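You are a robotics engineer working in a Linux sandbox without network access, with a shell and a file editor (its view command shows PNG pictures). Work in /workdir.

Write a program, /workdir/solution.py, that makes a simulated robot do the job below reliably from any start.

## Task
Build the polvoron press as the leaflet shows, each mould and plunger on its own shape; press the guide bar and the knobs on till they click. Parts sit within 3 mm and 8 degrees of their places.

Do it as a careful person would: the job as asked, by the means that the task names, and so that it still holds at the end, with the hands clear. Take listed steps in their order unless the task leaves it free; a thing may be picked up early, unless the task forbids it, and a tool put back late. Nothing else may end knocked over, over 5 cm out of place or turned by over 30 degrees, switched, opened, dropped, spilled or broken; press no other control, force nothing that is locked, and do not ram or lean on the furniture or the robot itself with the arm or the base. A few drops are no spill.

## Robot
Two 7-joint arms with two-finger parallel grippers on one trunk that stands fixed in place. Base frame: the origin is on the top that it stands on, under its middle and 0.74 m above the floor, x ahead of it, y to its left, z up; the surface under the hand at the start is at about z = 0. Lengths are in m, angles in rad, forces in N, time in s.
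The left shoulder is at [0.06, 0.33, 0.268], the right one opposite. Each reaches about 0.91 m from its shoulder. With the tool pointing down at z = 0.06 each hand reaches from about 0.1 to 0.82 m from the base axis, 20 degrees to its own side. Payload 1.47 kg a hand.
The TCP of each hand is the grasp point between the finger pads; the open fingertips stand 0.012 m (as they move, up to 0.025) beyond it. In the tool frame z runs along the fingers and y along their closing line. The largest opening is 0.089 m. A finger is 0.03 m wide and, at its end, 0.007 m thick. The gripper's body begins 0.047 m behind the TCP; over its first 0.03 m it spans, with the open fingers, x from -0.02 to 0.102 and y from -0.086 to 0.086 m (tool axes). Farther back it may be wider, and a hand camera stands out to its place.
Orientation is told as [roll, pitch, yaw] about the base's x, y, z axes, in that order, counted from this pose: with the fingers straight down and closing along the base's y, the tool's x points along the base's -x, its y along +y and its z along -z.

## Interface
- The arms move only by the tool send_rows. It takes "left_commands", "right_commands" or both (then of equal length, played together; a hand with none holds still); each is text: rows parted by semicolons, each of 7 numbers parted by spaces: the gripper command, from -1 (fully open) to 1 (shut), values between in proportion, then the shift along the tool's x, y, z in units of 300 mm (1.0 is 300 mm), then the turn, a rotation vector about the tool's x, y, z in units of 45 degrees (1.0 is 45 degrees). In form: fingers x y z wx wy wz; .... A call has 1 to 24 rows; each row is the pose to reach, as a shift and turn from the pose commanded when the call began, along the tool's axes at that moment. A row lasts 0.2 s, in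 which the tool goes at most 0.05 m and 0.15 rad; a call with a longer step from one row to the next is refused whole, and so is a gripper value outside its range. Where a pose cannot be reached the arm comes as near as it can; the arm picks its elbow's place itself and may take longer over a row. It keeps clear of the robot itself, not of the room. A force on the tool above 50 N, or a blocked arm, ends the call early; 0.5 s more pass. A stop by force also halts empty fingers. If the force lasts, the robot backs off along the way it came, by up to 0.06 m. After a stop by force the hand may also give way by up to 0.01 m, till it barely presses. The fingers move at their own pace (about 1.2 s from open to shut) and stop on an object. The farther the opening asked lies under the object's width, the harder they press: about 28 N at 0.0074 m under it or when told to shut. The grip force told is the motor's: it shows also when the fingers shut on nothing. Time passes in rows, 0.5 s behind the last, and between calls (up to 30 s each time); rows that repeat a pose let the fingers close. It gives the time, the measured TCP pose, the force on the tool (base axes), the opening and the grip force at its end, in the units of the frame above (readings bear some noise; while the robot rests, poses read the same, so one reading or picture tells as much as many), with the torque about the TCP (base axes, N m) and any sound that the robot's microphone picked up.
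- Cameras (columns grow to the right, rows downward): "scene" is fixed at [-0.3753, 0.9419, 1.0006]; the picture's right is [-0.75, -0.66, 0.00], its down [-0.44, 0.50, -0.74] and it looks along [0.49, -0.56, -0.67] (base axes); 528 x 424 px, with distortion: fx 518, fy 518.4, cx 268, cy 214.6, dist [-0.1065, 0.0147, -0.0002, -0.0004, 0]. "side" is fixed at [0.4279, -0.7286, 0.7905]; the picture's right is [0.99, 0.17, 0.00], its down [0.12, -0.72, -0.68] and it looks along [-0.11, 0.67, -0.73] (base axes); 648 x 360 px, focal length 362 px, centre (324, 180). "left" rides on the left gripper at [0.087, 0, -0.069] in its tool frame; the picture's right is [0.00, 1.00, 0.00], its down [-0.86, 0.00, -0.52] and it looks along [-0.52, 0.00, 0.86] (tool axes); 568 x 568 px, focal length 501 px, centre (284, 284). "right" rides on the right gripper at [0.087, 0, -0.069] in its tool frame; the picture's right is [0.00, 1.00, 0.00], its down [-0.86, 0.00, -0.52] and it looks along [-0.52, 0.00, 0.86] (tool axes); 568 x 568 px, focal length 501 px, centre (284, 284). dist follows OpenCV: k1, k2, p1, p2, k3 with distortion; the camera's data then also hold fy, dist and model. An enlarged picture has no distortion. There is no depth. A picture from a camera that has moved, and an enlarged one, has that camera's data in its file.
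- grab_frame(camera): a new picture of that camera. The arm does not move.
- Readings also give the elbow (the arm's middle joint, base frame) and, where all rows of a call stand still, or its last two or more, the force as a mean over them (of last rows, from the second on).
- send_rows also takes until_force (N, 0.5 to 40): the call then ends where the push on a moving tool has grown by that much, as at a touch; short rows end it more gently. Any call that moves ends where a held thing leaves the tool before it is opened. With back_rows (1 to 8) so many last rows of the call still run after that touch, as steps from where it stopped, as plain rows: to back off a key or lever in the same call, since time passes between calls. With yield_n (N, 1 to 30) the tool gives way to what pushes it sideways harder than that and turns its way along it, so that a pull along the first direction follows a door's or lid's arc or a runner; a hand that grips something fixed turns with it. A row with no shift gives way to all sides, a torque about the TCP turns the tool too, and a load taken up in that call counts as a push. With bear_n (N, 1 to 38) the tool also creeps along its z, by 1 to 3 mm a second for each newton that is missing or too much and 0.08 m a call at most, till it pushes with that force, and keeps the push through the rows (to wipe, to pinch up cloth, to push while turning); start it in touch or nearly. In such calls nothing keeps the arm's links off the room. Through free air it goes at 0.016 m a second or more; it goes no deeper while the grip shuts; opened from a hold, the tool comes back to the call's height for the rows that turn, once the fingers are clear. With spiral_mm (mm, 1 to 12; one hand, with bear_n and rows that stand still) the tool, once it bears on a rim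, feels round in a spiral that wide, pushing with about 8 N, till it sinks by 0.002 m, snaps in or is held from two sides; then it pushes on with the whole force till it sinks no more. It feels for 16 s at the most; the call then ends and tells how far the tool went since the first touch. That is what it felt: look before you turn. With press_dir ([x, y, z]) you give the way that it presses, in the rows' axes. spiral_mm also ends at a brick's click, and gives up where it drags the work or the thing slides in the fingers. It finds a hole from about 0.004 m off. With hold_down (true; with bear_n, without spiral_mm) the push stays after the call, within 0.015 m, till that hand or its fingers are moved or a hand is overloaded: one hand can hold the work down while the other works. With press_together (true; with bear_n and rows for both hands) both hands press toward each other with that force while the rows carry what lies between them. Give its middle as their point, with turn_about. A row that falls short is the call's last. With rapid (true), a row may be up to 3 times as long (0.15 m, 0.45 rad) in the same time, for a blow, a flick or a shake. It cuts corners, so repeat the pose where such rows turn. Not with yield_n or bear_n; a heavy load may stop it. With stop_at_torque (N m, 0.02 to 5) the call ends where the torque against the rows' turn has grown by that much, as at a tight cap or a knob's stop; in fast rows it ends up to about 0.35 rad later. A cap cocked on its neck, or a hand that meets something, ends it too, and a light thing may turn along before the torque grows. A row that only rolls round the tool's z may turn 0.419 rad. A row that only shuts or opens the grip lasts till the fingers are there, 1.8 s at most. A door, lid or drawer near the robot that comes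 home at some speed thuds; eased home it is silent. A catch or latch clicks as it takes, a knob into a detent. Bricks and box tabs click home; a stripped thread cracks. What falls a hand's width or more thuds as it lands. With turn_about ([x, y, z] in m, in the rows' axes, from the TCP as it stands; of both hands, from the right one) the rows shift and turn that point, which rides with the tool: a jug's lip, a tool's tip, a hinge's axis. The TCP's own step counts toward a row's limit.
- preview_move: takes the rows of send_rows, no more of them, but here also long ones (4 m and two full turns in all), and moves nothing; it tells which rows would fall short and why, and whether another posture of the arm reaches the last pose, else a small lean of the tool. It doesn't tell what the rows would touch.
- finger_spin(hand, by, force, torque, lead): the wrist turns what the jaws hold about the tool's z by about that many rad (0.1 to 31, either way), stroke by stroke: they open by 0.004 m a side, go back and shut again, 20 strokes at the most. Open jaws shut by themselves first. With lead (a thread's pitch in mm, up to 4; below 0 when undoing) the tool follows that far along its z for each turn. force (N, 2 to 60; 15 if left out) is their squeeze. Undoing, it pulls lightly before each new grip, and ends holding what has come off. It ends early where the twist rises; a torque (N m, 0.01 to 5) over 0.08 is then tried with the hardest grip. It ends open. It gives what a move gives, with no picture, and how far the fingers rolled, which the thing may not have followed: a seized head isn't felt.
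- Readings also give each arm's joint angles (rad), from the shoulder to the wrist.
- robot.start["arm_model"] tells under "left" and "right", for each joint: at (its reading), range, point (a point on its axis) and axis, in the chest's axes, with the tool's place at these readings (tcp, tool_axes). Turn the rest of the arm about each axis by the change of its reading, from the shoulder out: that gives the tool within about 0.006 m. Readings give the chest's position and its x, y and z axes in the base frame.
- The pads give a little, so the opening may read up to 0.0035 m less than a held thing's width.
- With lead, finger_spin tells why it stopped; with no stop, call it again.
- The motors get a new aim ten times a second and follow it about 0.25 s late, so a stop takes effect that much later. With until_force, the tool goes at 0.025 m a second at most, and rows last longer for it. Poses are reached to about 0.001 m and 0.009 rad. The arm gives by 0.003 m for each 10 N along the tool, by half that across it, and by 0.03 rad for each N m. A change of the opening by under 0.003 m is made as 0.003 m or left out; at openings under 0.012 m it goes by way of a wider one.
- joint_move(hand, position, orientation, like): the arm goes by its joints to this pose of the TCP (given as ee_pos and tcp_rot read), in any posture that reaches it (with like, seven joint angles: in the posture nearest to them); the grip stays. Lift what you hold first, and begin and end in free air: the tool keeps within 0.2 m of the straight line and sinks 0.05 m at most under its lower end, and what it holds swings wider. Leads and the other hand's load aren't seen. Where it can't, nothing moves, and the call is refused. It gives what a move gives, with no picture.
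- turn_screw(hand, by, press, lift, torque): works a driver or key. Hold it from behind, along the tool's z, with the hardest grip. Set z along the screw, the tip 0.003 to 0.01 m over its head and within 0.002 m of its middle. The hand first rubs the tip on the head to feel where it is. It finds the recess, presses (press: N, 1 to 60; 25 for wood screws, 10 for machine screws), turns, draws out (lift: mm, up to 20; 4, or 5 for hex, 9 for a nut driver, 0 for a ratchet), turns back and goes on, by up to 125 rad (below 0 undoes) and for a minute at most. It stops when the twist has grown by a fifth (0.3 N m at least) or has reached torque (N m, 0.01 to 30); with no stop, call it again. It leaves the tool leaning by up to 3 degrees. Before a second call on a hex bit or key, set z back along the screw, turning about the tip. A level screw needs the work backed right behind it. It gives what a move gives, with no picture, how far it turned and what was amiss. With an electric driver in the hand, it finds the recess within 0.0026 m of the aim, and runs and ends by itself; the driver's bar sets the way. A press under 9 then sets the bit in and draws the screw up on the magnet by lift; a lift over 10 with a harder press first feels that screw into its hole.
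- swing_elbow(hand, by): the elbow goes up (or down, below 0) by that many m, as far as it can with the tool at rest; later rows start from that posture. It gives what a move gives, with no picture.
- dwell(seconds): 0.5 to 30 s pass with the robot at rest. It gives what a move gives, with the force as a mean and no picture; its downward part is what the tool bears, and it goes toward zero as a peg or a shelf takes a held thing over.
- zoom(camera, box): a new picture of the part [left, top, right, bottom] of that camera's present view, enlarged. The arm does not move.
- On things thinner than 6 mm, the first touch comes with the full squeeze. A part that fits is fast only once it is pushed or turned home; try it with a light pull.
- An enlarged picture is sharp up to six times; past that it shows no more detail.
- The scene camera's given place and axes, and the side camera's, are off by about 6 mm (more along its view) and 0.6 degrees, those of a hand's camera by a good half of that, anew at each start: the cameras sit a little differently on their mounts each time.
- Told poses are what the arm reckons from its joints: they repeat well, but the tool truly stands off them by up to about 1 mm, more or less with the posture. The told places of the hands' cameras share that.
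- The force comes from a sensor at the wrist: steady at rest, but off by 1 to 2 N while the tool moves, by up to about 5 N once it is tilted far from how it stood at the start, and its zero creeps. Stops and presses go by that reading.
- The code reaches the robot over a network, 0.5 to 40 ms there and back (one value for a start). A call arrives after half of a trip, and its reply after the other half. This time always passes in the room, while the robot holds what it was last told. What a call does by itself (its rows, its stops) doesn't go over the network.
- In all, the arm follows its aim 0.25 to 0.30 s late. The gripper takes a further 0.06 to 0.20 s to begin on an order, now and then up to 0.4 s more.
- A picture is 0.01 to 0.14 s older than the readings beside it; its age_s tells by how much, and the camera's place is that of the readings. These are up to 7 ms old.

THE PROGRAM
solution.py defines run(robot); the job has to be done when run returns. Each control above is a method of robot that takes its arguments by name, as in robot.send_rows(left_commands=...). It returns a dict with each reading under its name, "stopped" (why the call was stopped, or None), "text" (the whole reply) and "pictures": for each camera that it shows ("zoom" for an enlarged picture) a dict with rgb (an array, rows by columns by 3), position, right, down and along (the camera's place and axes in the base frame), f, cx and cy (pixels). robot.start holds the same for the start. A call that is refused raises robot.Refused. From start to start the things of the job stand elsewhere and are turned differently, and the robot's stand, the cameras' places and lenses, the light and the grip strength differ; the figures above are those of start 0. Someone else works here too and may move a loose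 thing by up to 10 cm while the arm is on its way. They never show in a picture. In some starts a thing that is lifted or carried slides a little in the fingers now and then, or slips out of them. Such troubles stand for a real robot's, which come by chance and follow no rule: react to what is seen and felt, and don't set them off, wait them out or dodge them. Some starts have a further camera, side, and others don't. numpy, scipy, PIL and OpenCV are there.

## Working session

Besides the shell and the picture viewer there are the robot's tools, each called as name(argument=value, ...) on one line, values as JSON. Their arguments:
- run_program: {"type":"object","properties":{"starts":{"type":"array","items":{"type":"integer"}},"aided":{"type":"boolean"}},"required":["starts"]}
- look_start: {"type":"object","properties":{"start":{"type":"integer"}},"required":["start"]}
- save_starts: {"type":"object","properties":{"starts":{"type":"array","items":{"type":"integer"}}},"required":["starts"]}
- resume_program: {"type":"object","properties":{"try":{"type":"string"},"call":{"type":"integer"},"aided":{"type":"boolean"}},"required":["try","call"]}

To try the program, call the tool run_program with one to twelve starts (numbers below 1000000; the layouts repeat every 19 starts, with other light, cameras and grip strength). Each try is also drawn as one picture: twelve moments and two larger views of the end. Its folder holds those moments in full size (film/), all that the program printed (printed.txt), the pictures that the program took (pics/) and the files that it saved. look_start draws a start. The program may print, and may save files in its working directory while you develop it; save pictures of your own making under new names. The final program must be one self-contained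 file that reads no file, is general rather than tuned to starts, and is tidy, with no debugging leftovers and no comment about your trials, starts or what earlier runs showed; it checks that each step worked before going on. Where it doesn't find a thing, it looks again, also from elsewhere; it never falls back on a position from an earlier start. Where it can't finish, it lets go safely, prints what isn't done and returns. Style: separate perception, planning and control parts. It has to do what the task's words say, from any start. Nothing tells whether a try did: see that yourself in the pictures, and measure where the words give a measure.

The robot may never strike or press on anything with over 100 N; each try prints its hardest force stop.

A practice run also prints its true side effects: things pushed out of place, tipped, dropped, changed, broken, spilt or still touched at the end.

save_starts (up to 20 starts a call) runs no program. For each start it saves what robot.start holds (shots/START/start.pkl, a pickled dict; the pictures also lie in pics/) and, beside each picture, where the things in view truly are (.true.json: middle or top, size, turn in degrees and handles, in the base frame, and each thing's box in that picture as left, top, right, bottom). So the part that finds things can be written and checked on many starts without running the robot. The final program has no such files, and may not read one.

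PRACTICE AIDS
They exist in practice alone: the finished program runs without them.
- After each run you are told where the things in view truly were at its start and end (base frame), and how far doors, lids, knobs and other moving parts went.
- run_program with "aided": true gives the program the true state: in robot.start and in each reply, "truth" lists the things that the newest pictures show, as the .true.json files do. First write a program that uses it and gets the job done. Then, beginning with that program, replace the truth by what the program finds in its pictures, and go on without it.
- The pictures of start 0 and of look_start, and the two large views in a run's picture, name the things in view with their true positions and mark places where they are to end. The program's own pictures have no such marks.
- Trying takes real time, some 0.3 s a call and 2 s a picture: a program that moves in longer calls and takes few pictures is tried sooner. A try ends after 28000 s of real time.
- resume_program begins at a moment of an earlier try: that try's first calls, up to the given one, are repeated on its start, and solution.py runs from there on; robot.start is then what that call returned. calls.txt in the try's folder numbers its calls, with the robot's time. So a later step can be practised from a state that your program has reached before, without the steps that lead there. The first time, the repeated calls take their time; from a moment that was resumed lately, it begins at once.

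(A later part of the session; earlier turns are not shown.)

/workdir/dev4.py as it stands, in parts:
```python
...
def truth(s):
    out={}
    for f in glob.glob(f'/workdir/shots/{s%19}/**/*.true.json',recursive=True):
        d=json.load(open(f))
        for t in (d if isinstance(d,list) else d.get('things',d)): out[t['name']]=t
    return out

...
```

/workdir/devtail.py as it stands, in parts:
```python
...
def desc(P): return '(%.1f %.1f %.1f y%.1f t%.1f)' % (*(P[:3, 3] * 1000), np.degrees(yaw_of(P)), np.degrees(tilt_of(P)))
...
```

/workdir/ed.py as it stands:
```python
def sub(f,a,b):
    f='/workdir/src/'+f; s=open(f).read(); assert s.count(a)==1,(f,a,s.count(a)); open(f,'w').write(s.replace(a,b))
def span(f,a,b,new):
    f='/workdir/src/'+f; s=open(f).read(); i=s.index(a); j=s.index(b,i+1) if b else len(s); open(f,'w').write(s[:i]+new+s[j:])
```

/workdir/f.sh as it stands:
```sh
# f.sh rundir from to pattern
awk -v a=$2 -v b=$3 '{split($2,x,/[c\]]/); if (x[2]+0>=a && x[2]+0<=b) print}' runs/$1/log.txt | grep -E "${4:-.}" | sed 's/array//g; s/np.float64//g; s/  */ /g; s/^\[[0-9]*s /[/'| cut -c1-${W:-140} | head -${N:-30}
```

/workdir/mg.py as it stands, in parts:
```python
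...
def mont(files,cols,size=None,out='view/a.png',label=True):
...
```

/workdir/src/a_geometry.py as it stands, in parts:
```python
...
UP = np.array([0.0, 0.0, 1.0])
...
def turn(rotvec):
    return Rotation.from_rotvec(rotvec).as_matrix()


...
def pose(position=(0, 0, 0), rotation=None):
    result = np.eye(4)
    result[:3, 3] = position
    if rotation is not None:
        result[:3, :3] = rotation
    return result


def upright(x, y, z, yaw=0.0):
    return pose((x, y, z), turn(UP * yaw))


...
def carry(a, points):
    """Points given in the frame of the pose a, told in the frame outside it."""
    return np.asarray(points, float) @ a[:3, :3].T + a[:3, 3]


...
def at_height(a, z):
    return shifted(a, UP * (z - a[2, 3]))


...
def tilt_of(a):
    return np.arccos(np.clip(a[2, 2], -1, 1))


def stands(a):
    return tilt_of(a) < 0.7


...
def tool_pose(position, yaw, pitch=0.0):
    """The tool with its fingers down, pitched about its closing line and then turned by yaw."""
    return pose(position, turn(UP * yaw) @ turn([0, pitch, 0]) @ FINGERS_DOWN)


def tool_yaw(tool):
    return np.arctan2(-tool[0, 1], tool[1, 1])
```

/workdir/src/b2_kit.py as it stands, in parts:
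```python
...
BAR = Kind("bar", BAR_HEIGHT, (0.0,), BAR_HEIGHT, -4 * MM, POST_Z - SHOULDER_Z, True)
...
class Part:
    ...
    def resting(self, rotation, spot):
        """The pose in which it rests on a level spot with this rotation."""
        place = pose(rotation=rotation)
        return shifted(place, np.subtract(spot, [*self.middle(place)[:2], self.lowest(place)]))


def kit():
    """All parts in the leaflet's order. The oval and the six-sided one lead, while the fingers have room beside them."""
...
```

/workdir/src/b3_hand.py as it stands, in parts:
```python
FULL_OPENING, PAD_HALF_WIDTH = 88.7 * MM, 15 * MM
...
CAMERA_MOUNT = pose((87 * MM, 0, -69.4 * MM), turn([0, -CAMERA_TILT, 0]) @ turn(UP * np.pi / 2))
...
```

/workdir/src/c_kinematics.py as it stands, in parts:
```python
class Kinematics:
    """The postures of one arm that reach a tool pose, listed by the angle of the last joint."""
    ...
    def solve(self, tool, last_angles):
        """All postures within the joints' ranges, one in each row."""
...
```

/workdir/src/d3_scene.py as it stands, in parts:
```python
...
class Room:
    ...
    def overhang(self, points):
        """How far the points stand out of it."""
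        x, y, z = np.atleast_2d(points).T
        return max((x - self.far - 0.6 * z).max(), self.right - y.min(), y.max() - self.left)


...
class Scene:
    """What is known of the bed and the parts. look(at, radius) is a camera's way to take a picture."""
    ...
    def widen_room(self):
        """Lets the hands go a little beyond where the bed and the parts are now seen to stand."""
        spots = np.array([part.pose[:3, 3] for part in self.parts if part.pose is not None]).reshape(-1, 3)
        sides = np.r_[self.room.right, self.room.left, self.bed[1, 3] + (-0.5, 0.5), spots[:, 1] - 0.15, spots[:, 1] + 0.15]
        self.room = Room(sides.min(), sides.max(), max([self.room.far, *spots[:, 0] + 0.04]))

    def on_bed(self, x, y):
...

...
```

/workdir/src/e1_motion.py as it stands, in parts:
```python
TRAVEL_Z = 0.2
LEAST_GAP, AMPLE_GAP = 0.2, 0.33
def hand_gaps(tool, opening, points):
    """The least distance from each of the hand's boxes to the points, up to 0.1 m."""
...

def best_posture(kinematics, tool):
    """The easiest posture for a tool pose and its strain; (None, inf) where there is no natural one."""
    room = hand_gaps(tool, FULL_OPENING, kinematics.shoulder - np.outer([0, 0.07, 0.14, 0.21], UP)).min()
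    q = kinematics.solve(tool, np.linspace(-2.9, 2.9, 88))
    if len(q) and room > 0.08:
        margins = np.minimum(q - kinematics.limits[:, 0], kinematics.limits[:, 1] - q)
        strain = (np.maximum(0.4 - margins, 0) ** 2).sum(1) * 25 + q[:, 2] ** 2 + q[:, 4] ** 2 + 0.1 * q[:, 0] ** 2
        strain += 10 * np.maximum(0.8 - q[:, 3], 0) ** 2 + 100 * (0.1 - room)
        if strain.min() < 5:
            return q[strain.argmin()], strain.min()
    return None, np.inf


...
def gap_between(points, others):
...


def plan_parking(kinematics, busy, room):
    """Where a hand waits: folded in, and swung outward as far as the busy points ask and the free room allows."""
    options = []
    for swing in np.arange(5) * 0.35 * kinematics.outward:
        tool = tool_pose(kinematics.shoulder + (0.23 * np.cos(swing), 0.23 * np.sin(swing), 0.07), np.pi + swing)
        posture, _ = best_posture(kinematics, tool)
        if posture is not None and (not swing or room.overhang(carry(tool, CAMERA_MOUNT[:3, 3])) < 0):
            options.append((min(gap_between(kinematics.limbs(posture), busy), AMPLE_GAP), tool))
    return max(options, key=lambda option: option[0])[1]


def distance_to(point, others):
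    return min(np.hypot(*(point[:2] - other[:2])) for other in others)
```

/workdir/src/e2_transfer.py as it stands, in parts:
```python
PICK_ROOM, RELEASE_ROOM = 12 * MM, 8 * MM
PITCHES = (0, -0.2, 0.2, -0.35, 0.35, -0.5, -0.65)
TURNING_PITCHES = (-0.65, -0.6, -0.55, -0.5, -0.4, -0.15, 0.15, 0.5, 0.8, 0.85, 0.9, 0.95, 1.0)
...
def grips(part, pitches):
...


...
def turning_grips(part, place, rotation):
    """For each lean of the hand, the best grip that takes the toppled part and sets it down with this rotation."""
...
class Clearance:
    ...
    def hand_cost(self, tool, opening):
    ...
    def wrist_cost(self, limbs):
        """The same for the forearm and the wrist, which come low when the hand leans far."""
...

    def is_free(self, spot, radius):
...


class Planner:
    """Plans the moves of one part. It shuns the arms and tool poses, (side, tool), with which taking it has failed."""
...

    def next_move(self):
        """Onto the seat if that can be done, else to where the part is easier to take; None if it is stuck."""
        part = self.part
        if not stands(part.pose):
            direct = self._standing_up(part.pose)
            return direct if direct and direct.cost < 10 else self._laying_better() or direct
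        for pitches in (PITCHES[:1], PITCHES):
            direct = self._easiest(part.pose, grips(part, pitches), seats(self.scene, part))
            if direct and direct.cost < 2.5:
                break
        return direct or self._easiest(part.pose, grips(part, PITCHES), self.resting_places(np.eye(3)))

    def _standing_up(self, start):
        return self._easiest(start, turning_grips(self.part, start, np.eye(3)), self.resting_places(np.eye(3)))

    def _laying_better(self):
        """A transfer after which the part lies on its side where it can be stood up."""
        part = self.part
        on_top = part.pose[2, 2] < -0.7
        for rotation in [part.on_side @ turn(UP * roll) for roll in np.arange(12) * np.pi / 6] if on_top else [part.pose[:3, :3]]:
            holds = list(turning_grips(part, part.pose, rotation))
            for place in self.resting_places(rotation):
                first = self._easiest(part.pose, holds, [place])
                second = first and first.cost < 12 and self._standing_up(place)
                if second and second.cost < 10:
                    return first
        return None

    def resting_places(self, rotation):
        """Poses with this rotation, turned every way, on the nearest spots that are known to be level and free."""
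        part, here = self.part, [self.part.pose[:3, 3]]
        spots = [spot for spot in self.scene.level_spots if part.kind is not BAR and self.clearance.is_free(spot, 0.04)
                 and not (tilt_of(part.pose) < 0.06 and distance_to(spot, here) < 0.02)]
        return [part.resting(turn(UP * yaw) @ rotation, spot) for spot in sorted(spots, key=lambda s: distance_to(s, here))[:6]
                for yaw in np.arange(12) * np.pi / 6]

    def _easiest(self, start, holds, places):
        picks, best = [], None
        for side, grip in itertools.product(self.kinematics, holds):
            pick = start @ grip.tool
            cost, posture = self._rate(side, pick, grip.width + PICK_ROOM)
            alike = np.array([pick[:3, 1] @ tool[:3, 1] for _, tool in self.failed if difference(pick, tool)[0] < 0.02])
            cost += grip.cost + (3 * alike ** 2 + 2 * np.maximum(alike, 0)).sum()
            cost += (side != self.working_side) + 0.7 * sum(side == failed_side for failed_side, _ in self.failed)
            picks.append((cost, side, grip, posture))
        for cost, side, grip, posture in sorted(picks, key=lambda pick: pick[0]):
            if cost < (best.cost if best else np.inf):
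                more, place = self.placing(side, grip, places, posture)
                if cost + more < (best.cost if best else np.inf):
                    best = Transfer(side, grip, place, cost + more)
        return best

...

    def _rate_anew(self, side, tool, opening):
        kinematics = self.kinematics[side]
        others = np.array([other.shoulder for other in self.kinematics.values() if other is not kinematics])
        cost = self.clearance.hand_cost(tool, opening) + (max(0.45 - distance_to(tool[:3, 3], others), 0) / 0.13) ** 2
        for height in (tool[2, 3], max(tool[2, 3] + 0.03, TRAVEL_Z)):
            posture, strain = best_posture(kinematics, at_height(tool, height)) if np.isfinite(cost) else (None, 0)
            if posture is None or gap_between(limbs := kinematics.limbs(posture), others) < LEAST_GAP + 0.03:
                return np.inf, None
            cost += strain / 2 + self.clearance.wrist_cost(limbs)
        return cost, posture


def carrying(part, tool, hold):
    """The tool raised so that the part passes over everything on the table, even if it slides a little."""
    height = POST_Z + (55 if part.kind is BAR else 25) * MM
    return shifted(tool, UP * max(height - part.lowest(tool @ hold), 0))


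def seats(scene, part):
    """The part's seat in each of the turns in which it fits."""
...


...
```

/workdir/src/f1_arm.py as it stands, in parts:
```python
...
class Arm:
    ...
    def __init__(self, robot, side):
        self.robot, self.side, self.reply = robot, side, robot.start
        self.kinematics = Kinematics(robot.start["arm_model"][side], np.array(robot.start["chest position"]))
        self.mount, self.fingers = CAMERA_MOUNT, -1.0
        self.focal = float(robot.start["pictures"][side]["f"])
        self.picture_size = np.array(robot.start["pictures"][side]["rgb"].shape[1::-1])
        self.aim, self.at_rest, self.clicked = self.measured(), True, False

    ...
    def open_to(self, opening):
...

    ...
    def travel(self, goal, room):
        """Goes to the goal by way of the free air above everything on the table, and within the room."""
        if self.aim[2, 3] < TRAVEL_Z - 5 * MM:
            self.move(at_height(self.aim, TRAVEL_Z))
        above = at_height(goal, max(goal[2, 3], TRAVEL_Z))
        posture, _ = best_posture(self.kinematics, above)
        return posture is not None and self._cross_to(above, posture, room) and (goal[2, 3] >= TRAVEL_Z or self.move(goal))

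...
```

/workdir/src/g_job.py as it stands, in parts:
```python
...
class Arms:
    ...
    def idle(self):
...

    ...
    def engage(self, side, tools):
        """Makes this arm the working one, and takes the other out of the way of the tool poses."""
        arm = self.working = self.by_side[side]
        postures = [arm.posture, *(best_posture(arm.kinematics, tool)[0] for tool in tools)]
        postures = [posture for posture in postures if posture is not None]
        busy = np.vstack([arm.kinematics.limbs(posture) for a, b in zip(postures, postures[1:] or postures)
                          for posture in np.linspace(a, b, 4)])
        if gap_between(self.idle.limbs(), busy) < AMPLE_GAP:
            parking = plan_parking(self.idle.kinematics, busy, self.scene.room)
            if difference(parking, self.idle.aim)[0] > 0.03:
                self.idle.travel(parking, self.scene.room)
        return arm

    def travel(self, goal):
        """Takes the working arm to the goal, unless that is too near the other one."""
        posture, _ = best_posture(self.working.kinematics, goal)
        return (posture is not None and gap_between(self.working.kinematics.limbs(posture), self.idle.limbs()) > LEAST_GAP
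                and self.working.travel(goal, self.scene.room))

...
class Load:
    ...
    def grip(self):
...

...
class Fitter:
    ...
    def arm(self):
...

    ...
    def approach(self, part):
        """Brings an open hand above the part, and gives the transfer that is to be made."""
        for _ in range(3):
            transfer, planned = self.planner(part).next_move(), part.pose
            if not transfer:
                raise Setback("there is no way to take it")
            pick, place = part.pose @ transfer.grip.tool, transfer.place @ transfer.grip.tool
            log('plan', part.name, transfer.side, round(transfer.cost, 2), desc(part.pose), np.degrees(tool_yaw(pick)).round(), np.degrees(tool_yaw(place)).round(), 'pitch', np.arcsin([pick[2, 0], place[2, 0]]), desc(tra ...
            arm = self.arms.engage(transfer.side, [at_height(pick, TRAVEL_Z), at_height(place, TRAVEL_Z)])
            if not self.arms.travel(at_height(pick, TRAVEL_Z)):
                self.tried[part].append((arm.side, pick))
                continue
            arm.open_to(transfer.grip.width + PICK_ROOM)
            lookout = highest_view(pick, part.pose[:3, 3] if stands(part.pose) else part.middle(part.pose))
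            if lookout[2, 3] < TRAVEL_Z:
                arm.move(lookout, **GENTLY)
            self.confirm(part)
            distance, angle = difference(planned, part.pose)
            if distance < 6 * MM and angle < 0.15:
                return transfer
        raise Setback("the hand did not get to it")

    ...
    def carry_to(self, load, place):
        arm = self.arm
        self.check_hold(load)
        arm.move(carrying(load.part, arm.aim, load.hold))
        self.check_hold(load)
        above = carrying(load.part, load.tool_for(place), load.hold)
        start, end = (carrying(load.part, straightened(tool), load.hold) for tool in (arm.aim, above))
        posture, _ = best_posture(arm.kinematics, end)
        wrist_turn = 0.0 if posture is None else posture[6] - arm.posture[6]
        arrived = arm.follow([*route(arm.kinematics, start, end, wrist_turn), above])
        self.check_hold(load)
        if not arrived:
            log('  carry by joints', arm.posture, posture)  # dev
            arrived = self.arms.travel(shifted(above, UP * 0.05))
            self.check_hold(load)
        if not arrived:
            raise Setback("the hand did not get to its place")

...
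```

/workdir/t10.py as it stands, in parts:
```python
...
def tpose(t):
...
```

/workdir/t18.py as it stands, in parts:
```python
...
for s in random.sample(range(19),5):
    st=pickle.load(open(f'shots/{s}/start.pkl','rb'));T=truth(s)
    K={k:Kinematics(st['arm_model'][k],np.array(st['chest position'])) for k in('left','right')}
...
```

```bash
cd /workdir && cat > t30.py <<'E'
exec(open('/workdir/t10.py').read().split("if __name__")[0])
def setup(s,name):
    st=pickle.load(open(f'shots/{s%19}/start.pkl','rb'));T=truth(s)
    K={k:Kinematics(st['arm_model'][k],np.array(st['chest position'])) for k in('left','right')}
    S=Scene();S.bed=tpose(T['press bed'])
    for p in S.parts: p.pose=tpose(T[p.name]) if p.name in T else None
    S.widen_room();S.level_spots=[p.pose[:3,3].copy() for p in S.parts if p.pose is not None and p.kind is not BAR]
    part=next(p for p in S.parts if p.name==name)
    for p in S.parts:
        if p is part: break
        p.fitted=True
    return S,K,part
if __name__=='__main__':
    S,K,part=setup(92,'round plunger');print(desc(S.bed))
    part.pose=part.resting(turn(UP*np.arctan2(.73,-.68))@part.on_side,[0.181,-0.224,0.0]);print(desc(part.pose))
    P=Planner(S,part,K,'right',[])
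    for g in turning_grips(part,part.pose,part.pose[:3,:3]):
        t=part.pose@g.tool
        room=hand_gaps(t, FULL_OPENING, K['right'].shoulder - np.outer([0, 0.07, 0.14, 0.21], UP)).min()
        q=K['right'].solve(t,np.linspace(-2.9,2.9,88))
        m=np.minimum(q-K['right'].limits[:,0],K['right'].limits[:,1]-q) if len(q) else None
        print(np.degrees(tool_yaw(t)).round(),t[2,0].round(2),'hand',round(P.clearance.hand_cost(t,g.width+PICK_ROOM),1),'room',room.round(3),len(q),None if m is None else m[m.min(1).argmax()].round(2),round(best_posture(K['right'],t)[1],1),round(best_posture(K['right'],at_height(t,0.2))[1],1))
    print(K['right'].limits.T)
E
python3 t30.py
```

```text
[ 298. -114.    0.] yaw 149.00 tilt 0.00
[ 207.43 -252.37   16.3 ] yaw 132.97 tilt 96.88
133.0 -0.61 hand 5.1 room 0.078 134 [1.11 1.04 1.25 0.53 0.53 0.9  1.49] inf 2.3
133.0 -0.56 hand 1.3 room 0.078 134 [1.11 1.07 1.3  0.5  0.55 0.92 1.55] inf inf
133.0 -0.52 hand 0.0 room 0.077 130 [1.1  1.15 1.32 0.48 0.52 0.97 1.55] inf inf
133.0 -0.48 hand 0.0 room 0.076 133 [1.09 1.23 1.34 0.46 0.49 1.01 1.55] inf inf
133.0 -0.39 hand 0.0 room 0.075 102 [1.07 1.35 1.43 0.42 0.47 1.07 1.62] inf inf
133.0 -0.15 hand 0.0 room 0.073 80 [2.05 1.95 1.8  0.34 0.38 1.2  0.55] inf inf
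133.0 0.15 hand 0.0 room 0.072 87 [1.27 1.97 2.36 0.32 0.34 1.22 2.22] inf inf
133.0 0.48 hand 0.0 room 0.073 115 [1.26 1.81 2.78 0.43 0.44 1.07 2.75] inf inf
133.0 0.72 hand 0.0 room 0.074 132 [2.62 0.85 1.19 0.57 0.56 0.83 1.49] inf inf
133.0 0.75 hand 0.0 room 0.075 130 [1.48 1.46 2.91 0.6  0.6  0.77 2.95] inf inf
133.0 0.78 hand 0.0 room 0.075 127 [1.53 1.4  2.83 0.62 0.64 0.71 2.89] inf 2.5
133.0 0.81 hand 0.0 room 0.075 124 [1.6  1.34 2.76 0.64 0.67 0.64 2.82] inf 2.4
133.0 0.84 hand 0.4 room 0.076 121 [1.56 1.29 2.79 0.67 0.66 0.61 2.82] inf 2.3
-47.0 -0.61 hand 5.1 room 0.073 136 [2.59 1.04 1.27 0.49 0.54 0.94 1.55] inf inf
-47.0 -0.56 hand 1.3 room 0.073 134 [2.57 1.12 1.3  0.47 0.5  0.98 1.55] inf inf
-47.0 -0.52 hand 0.0 room 0.073 119 [2.55 1.2  1.32 0.45 0.46 1.03 1.55] inf inf
-47.0 -0.48 hand 0.0 room 0.073 106 [2.54 1.28 1.35 0.43 0.43 1.07 1.55] inf inf
-47.0 -0.39 hand 0.0 room 0.072 88 [2.52 1.41 1.45 0.39 0.39 1.13 1.62] inf inf
-47.0 -0.15 hand 0.0 room 0.072 81 [1.31 1.97 2.39 0.33 0.34 1.22 0.75] inf inf
-47.0 0.15 hand 0.0 room 0.073 91 [1.06 1.66 1.7  0.34 0.38 1.2  1.15] inf inf
-47.0 0.48 hand 0.0 room 0.076 136 [1.08 1.24 1.34 0.46 0.48 1.01 1.42] inf inf
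-47.0 0.72 hand 0.0 room 0.078 129 [3.03 1.5  2.84 0.6  0.6  0.77 2.95] inf 2.0
[[-3.054 -2.025 -3.054 -0.052 -3.054 -1.658 -3.054]
 [ 3.054  2.059  3.054  3.159  3.054  3.107  3.054]]
```

```bash
cd /workdir && cp -r src src_bak5 && cat > e1.py <<'E'
from ed import *
sub('e1_motion.py','def best_posture(kinematics, tool):','def best_posture(kinematics, tool, opening=FULL_OPENING):')
sub('e1_motion.py','room = hand_gaps(tool, FULL_OPENING, kinematics.shoulder','room = hand_gaps(tool, opening, kinematics.shoulder')
span('e1_motion.py','def plan_parking(','def distance_to','''@functools.lru_cache(maxsize=16)
def parkings(kinematics, room):
    """(tool, limbs) of each way in which an arm can wait: folded in, and swung outward as far as the room allows."""
    options = []
    for swing in np.arange(5) * 0.35 * kinematics.outward:
        tool = tool_pose(kinematics.shoulder + (0.23 * np.cos(swing), 0.23 * np.sin(swing), 0.07), np.pi + swing)
        posture, _ = best_posture(kinematics, tool)
        if posture is not None and (not swing or room.overhang(carry(tool, CAMERA_MOUNT[:3, 3])) < 0):
            options.append((tool, kinematics.limbs(posture)))
    return options


def plan_parking(kinematics, busy, room):
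    """The least swung parking that leaves an ample gap to the busy points, else the best one: (gap, tool)."""
    options = [(min(gap_between(limbs, busy), AMPLE_GAP), tool) for tool, limbs in parkings(kinematics, room)]
    return max(options, key=lambda option: option[0])


''')
sub('g_job.py','parking = plan_parking(','_, parking = plan_parking(')
sub('g_job.py','postures = [arm.posture, *(best_posture(arm.kinematics, tool)[0] for tool in tools)]','postures = [arm.posture, *(best_posture(arm.kinematics, tool, 0)[0] for tool in tools)]')
sub('g_job.py','posture, _ = best_posture(self.working.kinematics, goal)\n        return (posture is not None and gap_between(self.working.kinematics.limbs(posture), self.idle.limbs()) > LEAST_GAP\n                and self.working.travel(goal, self.scene.room))',
 'arm = self.working\n        posture, _ = best_posture(arm.kinematics, goal, 0)\n        return (posture is not None and gap_between(arm.kinematics.limbs(posture), self.idle.limbs()) > LEAST_GAP\n                and arm.travel(goal, self.scene.room))')
sub('g_job.py','''            if not self.arms.travel(at_height(pick, TRAVEL_Z)):
                self.tried[part].append((arm.side, pick))
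                continue
            arm.open_to(transfer.grip.width + PICK_ROOM)
''','''            arm.open_to(transfer.grip.width + PICK_ROOM)
            if not self.arms.travel(at_height(pick, TRAVEL_Z)):
                self.tried[part].append((arm.side, pick))
                continue
''')
sub('g_job.py','posture, _ = best_posture(arm.kinematics, end)','posture, _ = best_posture(arm.kinematics, end, 0)')
sub('f1_arm.py','posture, _ = best_posture(self.kinematics, above)','posture, _ = best_posture(self.kinematics, above, 0)')
span('e2_transfer.py','    def _rate_anew(','def carrying','''    def _rate_anew(self, side, tool, opening):
        kinematics = self.kinematics[side]
        other = next(other for other in self.kinematics.values() if other is not kinematics)
        cost = self.clearance.hand_cost(tool, opening)
        cost += (max(0.45 - distance_to(tool[:3, 3], [other.shoulder]), 0) / 0.13) ** 2
        for height in (tool[2, 3], max(tool[2, 3] + 0.03, TRAVEL_Z)):
            if not np.isfinite(cost):
                break
            posture, strain = best_posture(kinematics, at_height(tool, height), opening)
            limbs = None if posture is None else kinematics.limbs(posture)
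            gap = 0 if posture is None else plan_parking(other, limbs, self.scene.room)[0]
            cost += strain / 2 + self.clearance.wrist_cost(limbs) if gap > LEAST_GAP + 0.02 else np.inf
        return (cost, posture) if np.isfinite(cost) else (np.inf, None)


''')
span('e2_transfer.py','    def next_move(self):','    def _easiest(','''    def next_move(self):
        """The next step toward the seat if that is easy, else a move after which it is; None if the part is stuck."""
        part = self.part
        step = self._seating if stands(part.pose) else self._standing_up
        direct = step(part.pose)
        if direct and direct.cost < EASY:
            return direct
        return self._preparing(step) or direct

    def _seating(self, start):
        for pitches in (PITCHES[:1], PITCHES):
            transfer = self._easiest(start, grips(self.part, pitches), seats(self.scene, self.part))
            if transfer and transfer.cost < 2.5:
                break
        return transfer

    def _standing_up(self, start):
        return self._easiest(start, turning_grips(self.part, start, np.eye(3)), self.resting_places(np.eye(3))[:72])

    def _preparing(self, step):
        """A transfer to a resting place from which the step is easy. What stands on its top is laid on its side."""
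        part, best = self.part, None
        if part.pose[2, 2] < -0.7:
            rotations = [part.on_side @ turn(UP * roll) for roll in np.arange(12) * np.pi / 6]
        else:
            rotations = [np.eye(3) if stands(part.pose) else part.pose[:3, :3]]
        for rotation in rotations:
            holds = list(grips(part, PITCHES) if stands(part.pose) else turning_grips(part, part.pose, rotation))
            firsts = [self._easiest(part.pose, holds, [place]) for place in self.resting_places(rotation)]
            for first in sorted(filter(None, firsts), key=lambda first: round(first.cost / 4))[:40]:
                second = step(first.place)
                if second and second.cost < EASY:
                    return first
        return None

    def resting_places(self, rotation):
        """Poses with this rotation, turned every way, on spots known to be level and free; the nearest come first."""
        part, here = self.part, [self.part.pose[:3, 3]]
        spots = [spot for spot in self.scene.level_spots if part.kind is not BAR and self.clearance.is_free(spot, 0.04)
                 and not (tilt_of(part.pose) < 0.06 and distance_to(spot, here) < 0.02)]
        return [part.resting(turn(UP * yaw) @ rotation, spot) for spot in sorted(spots, key=lambda s: distance_to(s, here))
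                for yaw in np.arange(12) * np.pi / 6]

''')
sub('e2_transfer.py','PITCHES = (0,','EASY = 10\nPITCHES = (0,')
E
python3 e1.py; cat > t31.py <<'E'
exec(open('/workdir/t30.py').read().split("if __name__")[0])
def chain(S,K,part,side='right'):
    o=''
    for i in range(5):
        t0=time.time();tr=Planner(S,part,K,side,[]).next_move()
        if not tr: return o+f' NONE({time.time()-t0:.0f}s)'
        part.pose=tr.place;side=tr.side;home=S.on_bed(*tr.place[:2,3])
        o+=f" {side[0]}{'H' if home else 'S' if stands(tr.place) else 'L'}{tr.cost:.0f}({time.time()-t0:.0f}s)"
        if home: break
    return o
if __name__=='__main__':
    S,K,part=setup(92,'round plunger')
    part.pose=part.resting(turn(UP*np.arctan2(.73,-.68))@part.on_side,[0.181,-0.224,0.0]);print(chain(S,K,part))
    S,K,part=setup(48,'purple knob');print(desc(part.pose),S.room);print(chain(S,K,part))
    S,K,part=setup(48,'purple knob');part.pose=upright(.355,.188,.004);print(chain(S,K,part))
E
python3 t31.py
```

```text
Traceback (most recent call last):
  File "/workdir/t31.py", line 1, in <module>
    exec(open('/workdir/t30.py').read().split("if __name__")[0])
    ~~~~^^^^^^^^^^^^^^^^^^^^^^^^^^^^^^^^^^^^^^^^^^^^^^^^^^^^^^^^
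  File "<string>", line 1
    exec(open('/workdir/t10.py').read().split("
                                              ^
SyntaxError: unterminated string literal (detected at line 1)
```

```bash
cd /workdir && python3 - <<'E'
s=open('t30.py').read().split("\nif __name__")[0]
t=open('t31.py').read().split('\n',1)[1]
open('pl.py','w').write(s+'\n'+t.split("\nif __name__")[0]+'\n')
open('t31.py','w').write("exec(open('/workdir/pl.py').read())\nif __name__"+t.split("\nif __name__")[1])
E
python3 t31.py
```

```text
 rS4(1s) lH2(0s)
[355. 188.   4.] yaw -90.00 tilt 0.00 Room(right=np.float64(-0.726), left=np.float64(0.38), far=np.float64(0.525))
 lS1(6s) rH3(2s)
 lS1(5s) rH3(2s)
```

```bash
cd /workdir && cat > e2.py <<'E'
from ed import *
sub('e2_transfer.py','return self._preparing(step) or direct','return self._preparing(step, direct.cost if direct else np.inf) or direct')
sub('e2_transfer.py','def _preparing(self, step):','def _preparing(self, step, limit):')
sub('e2_transfer.py','        part, best = self.part, None\n        if part.pose[2, 2] < -0.7:','        part = self.part\n        if part.pose[2, 2] < -0.7:')
sub('e2_transfer.py','''                second = step(first.place)
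                if second and second.cost < EASY:''','''                second = first.cost + 2 < limit and step(first.place)
                if second and second.cost < min(EASY, limit - first.cost):''')
E
python3 e2.py; cat > t32.py <<'E'
exec(open('/workdir/pl.py').read())
for s in range(int(sys.argv[1]),19,2):
    out=[]
    for p in kit():
        if p.kind is BAR: continue
        S,K,part=setup(s,p.name)
        if part.pose is None: continue
        c=chain(S,K,part,'left')
        if c.count('(')>1 or 'NONE' in c or int(c.split('H')[1].split('(')[0])>7: out.append(p.name[:3]+p.name.split()[1][0]+c)
    print(s,*out,flush=True)
E
(python3 t32.py 0 > o0.txt & python3 t32.py 1 > o1.txt; wait); cat o0.txt o1.txt
```

```text
0
2
4
6
8
10 purk lS0(5s) rH3(2s)
12
14
16
18
1
3
5
7
9
11
13
15
17
```

```bash
cd /workdir && for r in 017_start55 017_start77; do echo == $r; grep -nE "room|survey|SETBACK|bar|MOVED" runs/$r/log.txt | sed 's/array//g; s/np.float64//g; s/  */ /g' | cut -c1-200 | tail -8; ls runs/$r | grep -E "find.*png" | head -20 | tr '\n' ' '; done
```

```text
== 017_start55
25:[114s c101] room Room(right=(-0.6089720820440654), left=(0.4389260196370388), far=(0.5312186351646516))
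26:[114s c101] survey [('oval mould', '(472.4 46.7 0.1 y65.2 t0.0)'), ('six-sided mould', '(491.2 116.2 4.3 y9.2 t0.0)'), ('round mould', '(461.5 228.8 4.0 y0.0 t0.0)'), ('triangular mould', '(237.7 1
78:[250s c207] SETBACK triangular mould it slipped out of the fingers
v011_find.png v039_find.png v040_find.png v041_find.png v042_find.png v043_find.png v044_find.png v045_find.png v046_find.png v047_find.png v048_find.png v049_find.png v050_find.png v051_find.png v052_find.png v053_find.png v054_find.png v055_find.png v056_find.png v057_find.png == 017_start77
23:[86s c78] room Room(right=(-0.7063900922348139), left=(0.38851153078887857), far=(0.533005517330203))
24:[86s c78] survey [('oval mould', '(375.9 9.4 0.4 y75.1 t0.0)'), ('six-sided mould', '(309.6 66.0 4.3 y28.3 t0.0)'), ('round mould', '(492.1 143.9 5.3 y0.0 t0.0)'), ('triangular mould', '(239.2 -11.
163:[432s c365] plan guide bar right 0.43 (404.4 -556.4 15.1 y23.7 t0.8) 24.0 171.0 pitch [0. 0.] (348.2 -128.2 69.6 y171.4 t0.0)
170:[453s c383] SETBACK guide bar it slipped out of the fingers
v031_find.png v032_find.png v033_find.png v034_find.png v035_find.png v036_find.png v037_find.png v038_find.png v039_find.png v040_find.png v041_find.png v042_find.png v043_find.png v044_find.png v045_find.png v046_find.png v047_find.png v048_find.png v049_find.png 
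```

```bash
cd /workdir && cat mg.py; python3 mg.py 4 400 runs/017_start55/v0{39,40,41,42,43,44,45,46}_find.png runs/017_start77/v0{31,32,33,34}_find.png; ./f.sh 017_start77 365 384
```

```text
import sys,cv2,numpy as np
def mont(files,cols,size=None,out='view/a.png',label=True):
    ims=[]
    for f in files:
        im=cv2.imread(f) if isinstance(f,str) else f
        if size: im=cv2.resize(im,(size,int(size*im.shape[0]/im.shape[1])),interpolation=cv2.INTER_AREA)
        im=np.ascontiguousarray(im)
        if label and isinstance(f,str): cv2.putText(im,f.split('/')[-1][:-4],(4,16),0,0.5,(0,255,255),1)
        ims.append(im)
    H=max(i.shape[0] for i in ims);W=max(i.shape[1] for i in ims)
    ims=[cv2.copyMakeBorder(i,0,H-i.shape[0],0,W-i.shape[1],cv2.BORDER_CONSTANT) for i in ims]
    while len(ims)%cols: ims.append(np.zeros_like(ims[0]))
    cv2.imwrite(out,np.vstack([np.hstack(ims[i:i+cols]) for i in range(0,len(ims),cols)]))
if __name__=='__main__': mont(sys.argv[3:],int(sys.argv[1]),int(sys.argv[2]))
[c365] seated 0.95 46 (0.6 -0.4 -0.5 y0.0 t0.1)
[c365] fitted square plunger True
[c365] plan guide bar right 0.43 (404.4 -556.4 15.1 y23.7 t0.8) 24.0 171.0 pitch [0. 0.] (348.2 -128.2 69.6 y171.4 t0.0)
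[c372] confirm 1.0 (404.4 -556.4 16.2 y23.8 t0.1)
[c377] confirm 1.0 (404.0 -556.8 15.9 y23.8 t0.1)
[c379] down [0. 0. 0.] [ 0. 0. -3.24] [-0.1 -0.2 0.3]
[c381] grip 0.026 0.026 27.9 [-0.3 0. 1.4]
[c382] stop send_rows stopped in row 4 (right hand): the held thing left the tool; the commanded pose is now the measured one
[c382] * send_rows {'stopped in row 4 (right hand)': 'the held thing left the tool; the commanded pose is now the measured one'}
[c383] SETBACK guide bar it slipped out of the fingers
```

View /workdir/view/a.png

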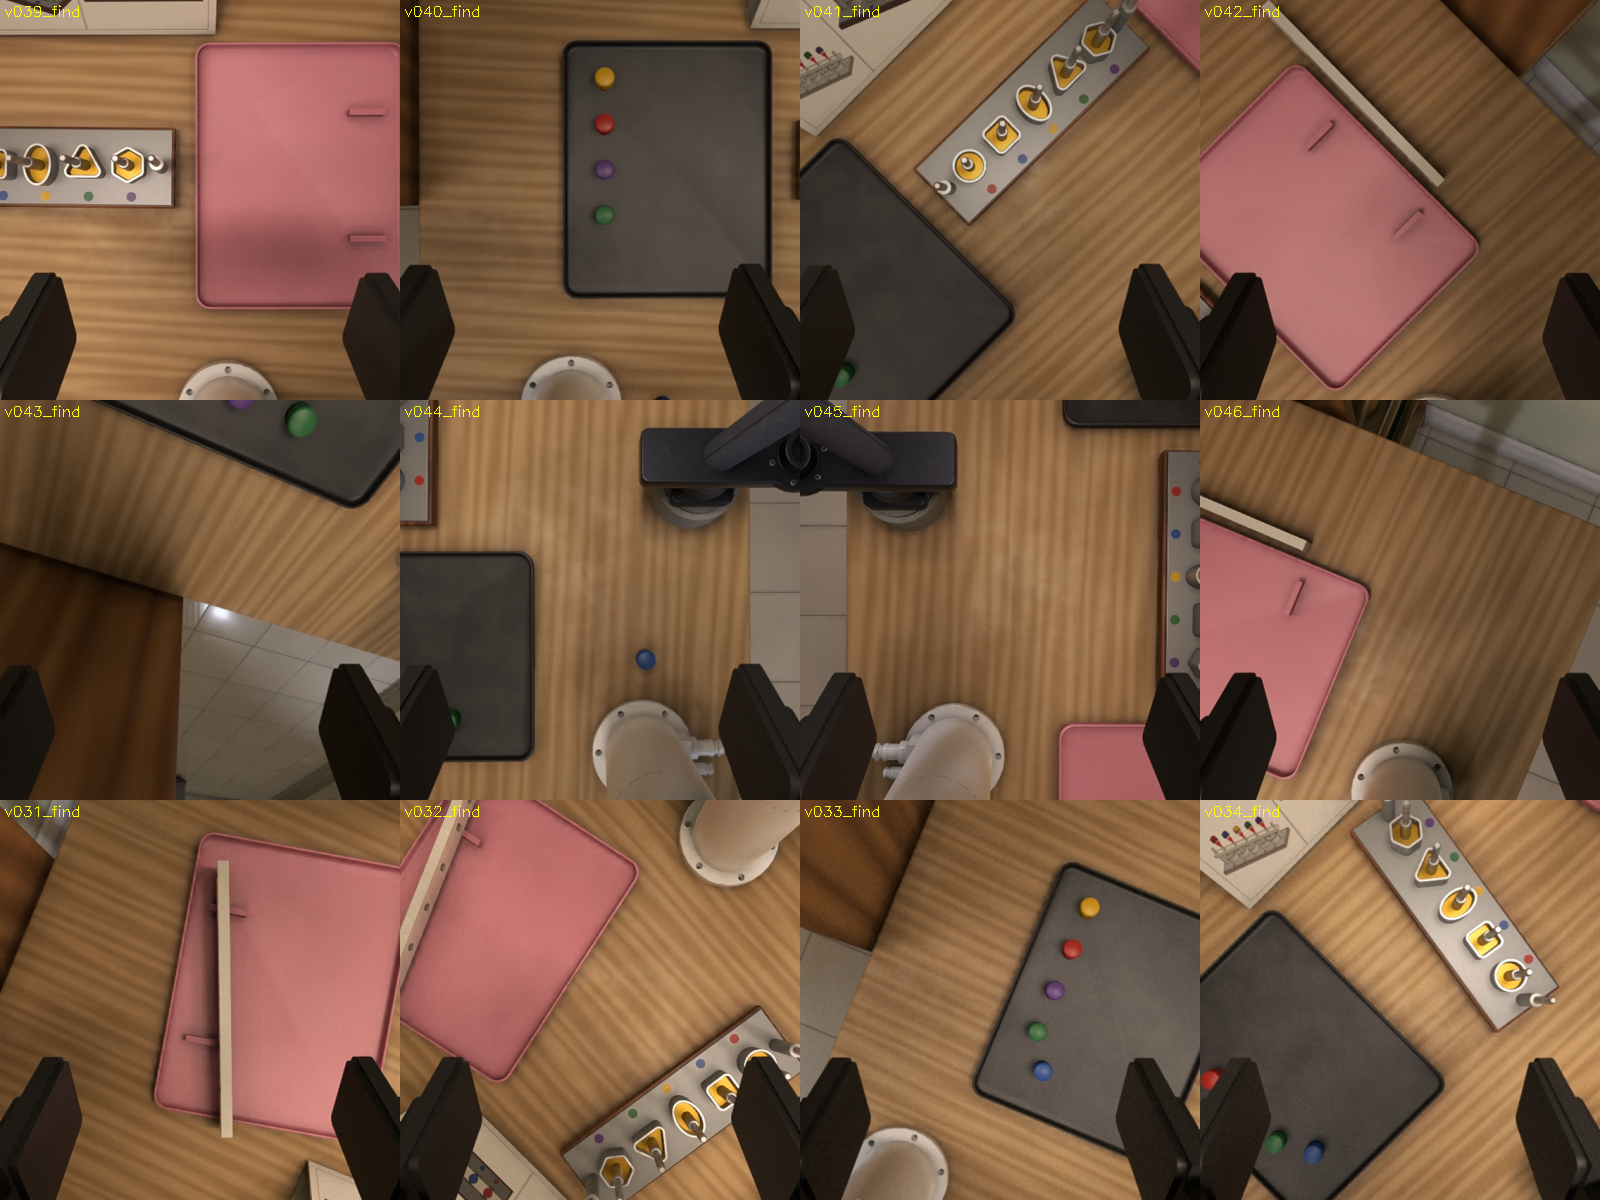

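```bash
cd /workdir && grep survey runs/017_start55/log.txt | sed "s/'//g" | cut -c400-900; grep -E "MOVED|stop " runs/017_start55/log.txt | cut -c1-150 | head; ls runs/017_start55/ | head -8; ls runs/017_start55/film | head -20; ls shots/17/pics; python3 - <<'E'
exec(open('/workdir/dev4.py').read())
T=truth(17)
for k in T: 
    if 'knob' in k or 'tray' in k: print(k,T[k].get('centre'))
E
```

```text
(triangular plunger, (264.1 -240.7 2.3 y102.9 t0.1)), (square plunger, (304.5 -325.0 5.2 y86.9 t0.0)), (guide bar, None), (yellow knob, (466.2 288.9 6.8 y-0.0 t0.0)), (purple knob, (354.7 288.1 7.8 y-0.0 t0.0)), (red knob, (410.6 288.5 6.2 y-0.0 t0.0)), (green knob, (299.3 287.7 8.1 y0.0 t0.0)), (blue knob, (55.9 213.7 3.9 y0.0 t0.0))]
[144s c125]    stop send_rows stopped in row 4 (right hand): the force on the tool changed by as much as was asked; the commanded pose now l
[166s c140]    stop send_rows stopped in row 7 (right hand): the force on the tool changed by as much as was asked; the commanded pose now l
[181s c154]    stop send_rows stopped in row 4 (right hand): the force on the tool changed by as much as was asked; the commanded pose now l
[248s c206]    stop send_rows stopped in row 2 (left hand): the held thing left the tool; the commanded pose is now the measured one
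[310s c249]    stop send_rows stopped in row 4 (right hand): the force on the tool changed by as much as was asked; the commanded pose now l
[352s c284]    stop send_rows stopped in row 4 (left hand): the force on the tool changed by as much as was asked; the commanded pose now li
[453s c371]    stop send_rows stopped in row 7 (right hand): the force on the tool changed by as much as was asked; the commanded pose now l
[488s c400]    stop send_rows stopped in row 8 (right hand): the force on the tool changed by as much as was asked; the commanded pose now l
[524s c429]    stop send_rows stopped in row 7 (right hand): the force on the tool changed by as much as was asked; the commanded pose now l
calls.txt
film
film.png
log.txt
pics
printed.txt
solution.py
v001_line.pkl
00_0s.png
01_26s.png
02_67s.png
03_88s.png
04_134s.png
05_172s.png
06_242s.png
07_304s.png
08_423s.png
09_520s.png
10_677s.png
11_720s.png
000_left.json
000_left.png
000_left.true.json
000_right.json
000_right.png
000_right.true.json
000_scene.json
000_scene.png
000_scene.true.json
000_side.json
000_side.png
000_side.true.json
red knob [0.411, 0.288, 0.014]
blue knob [0.056, 0.215, 0.01]
yellow knob [0.467, 0.288, 0.014]
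green knob [0.299, 0.288, 0.014]
purple knob [0.355, 0.288, 0.014]
```

```bash
cd /workdir && python3 mg.py 2 640 runs/017_start55/film/00_0s.png runs/017_start55/film/03_88s.png shots/17/pics/000_scene.png shots/17/pics/000_side.png
```

```text
(no output)
```

View /workdir/view/a.png

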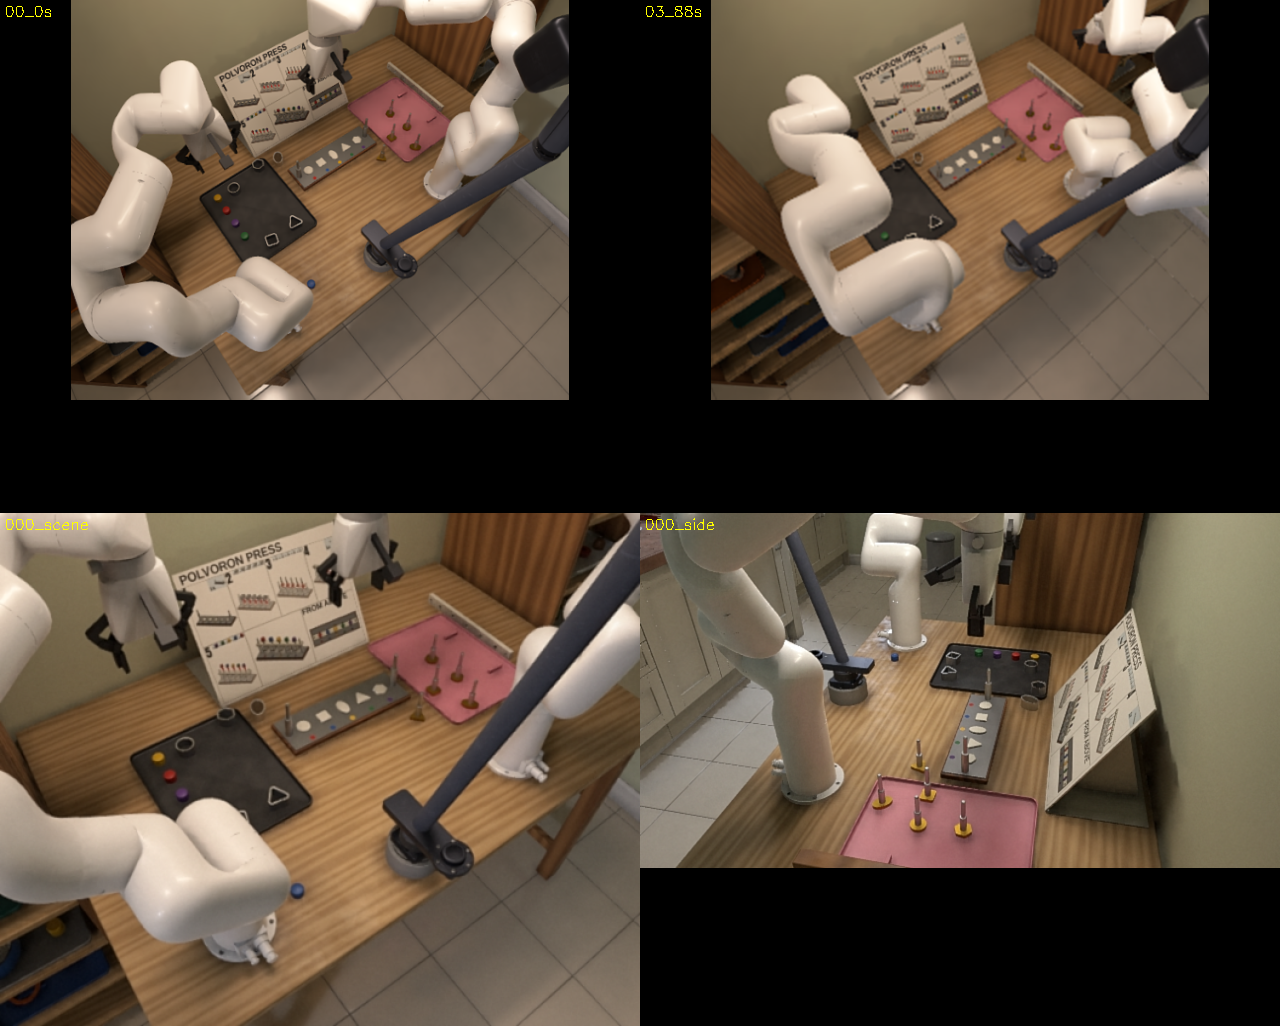

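```bash
cd /workdir && python3 - <<'E'
import cv2,numpy as np,json,glob
from mg import mont
exec(open('/workdir/dev4.py').read())
ims=[]
for s in range(19):
    T=truth(s)
    st=pickle.load(open(f'shots/{s}/start.pkl','rb'))
    p=st['pictures']['scene']
    pl=[t['centre'] for k,t in T.items() if 'plunger' in k]
    c=np.median(pl,0); c[1]+=0.07*np.sign(c[1]-T['press bed']['centre'][1])
    d=c-np.array(p['position']); u=p['cx']+p['f']*(d@p['right'])/(d@p['along']); v=p['cy']+p['f']*(d@p['down'])/(d@p['along'])
    im=cv2.getRectSubPix(np.ascontiguousarray(p['rgb'][:,:,::-1]),(190,150),(float(u),float(v)))
    im=cv2.resize(im,None,fx=1.6,fy=1.6,interpolation=cv2.INTER_CUBIC); cv2.putText(im,str(s),(4,16),0,0.6,(0,255,255),2); ims.append(im)
mont(ims,5)
E
```

```text
(no output)
```

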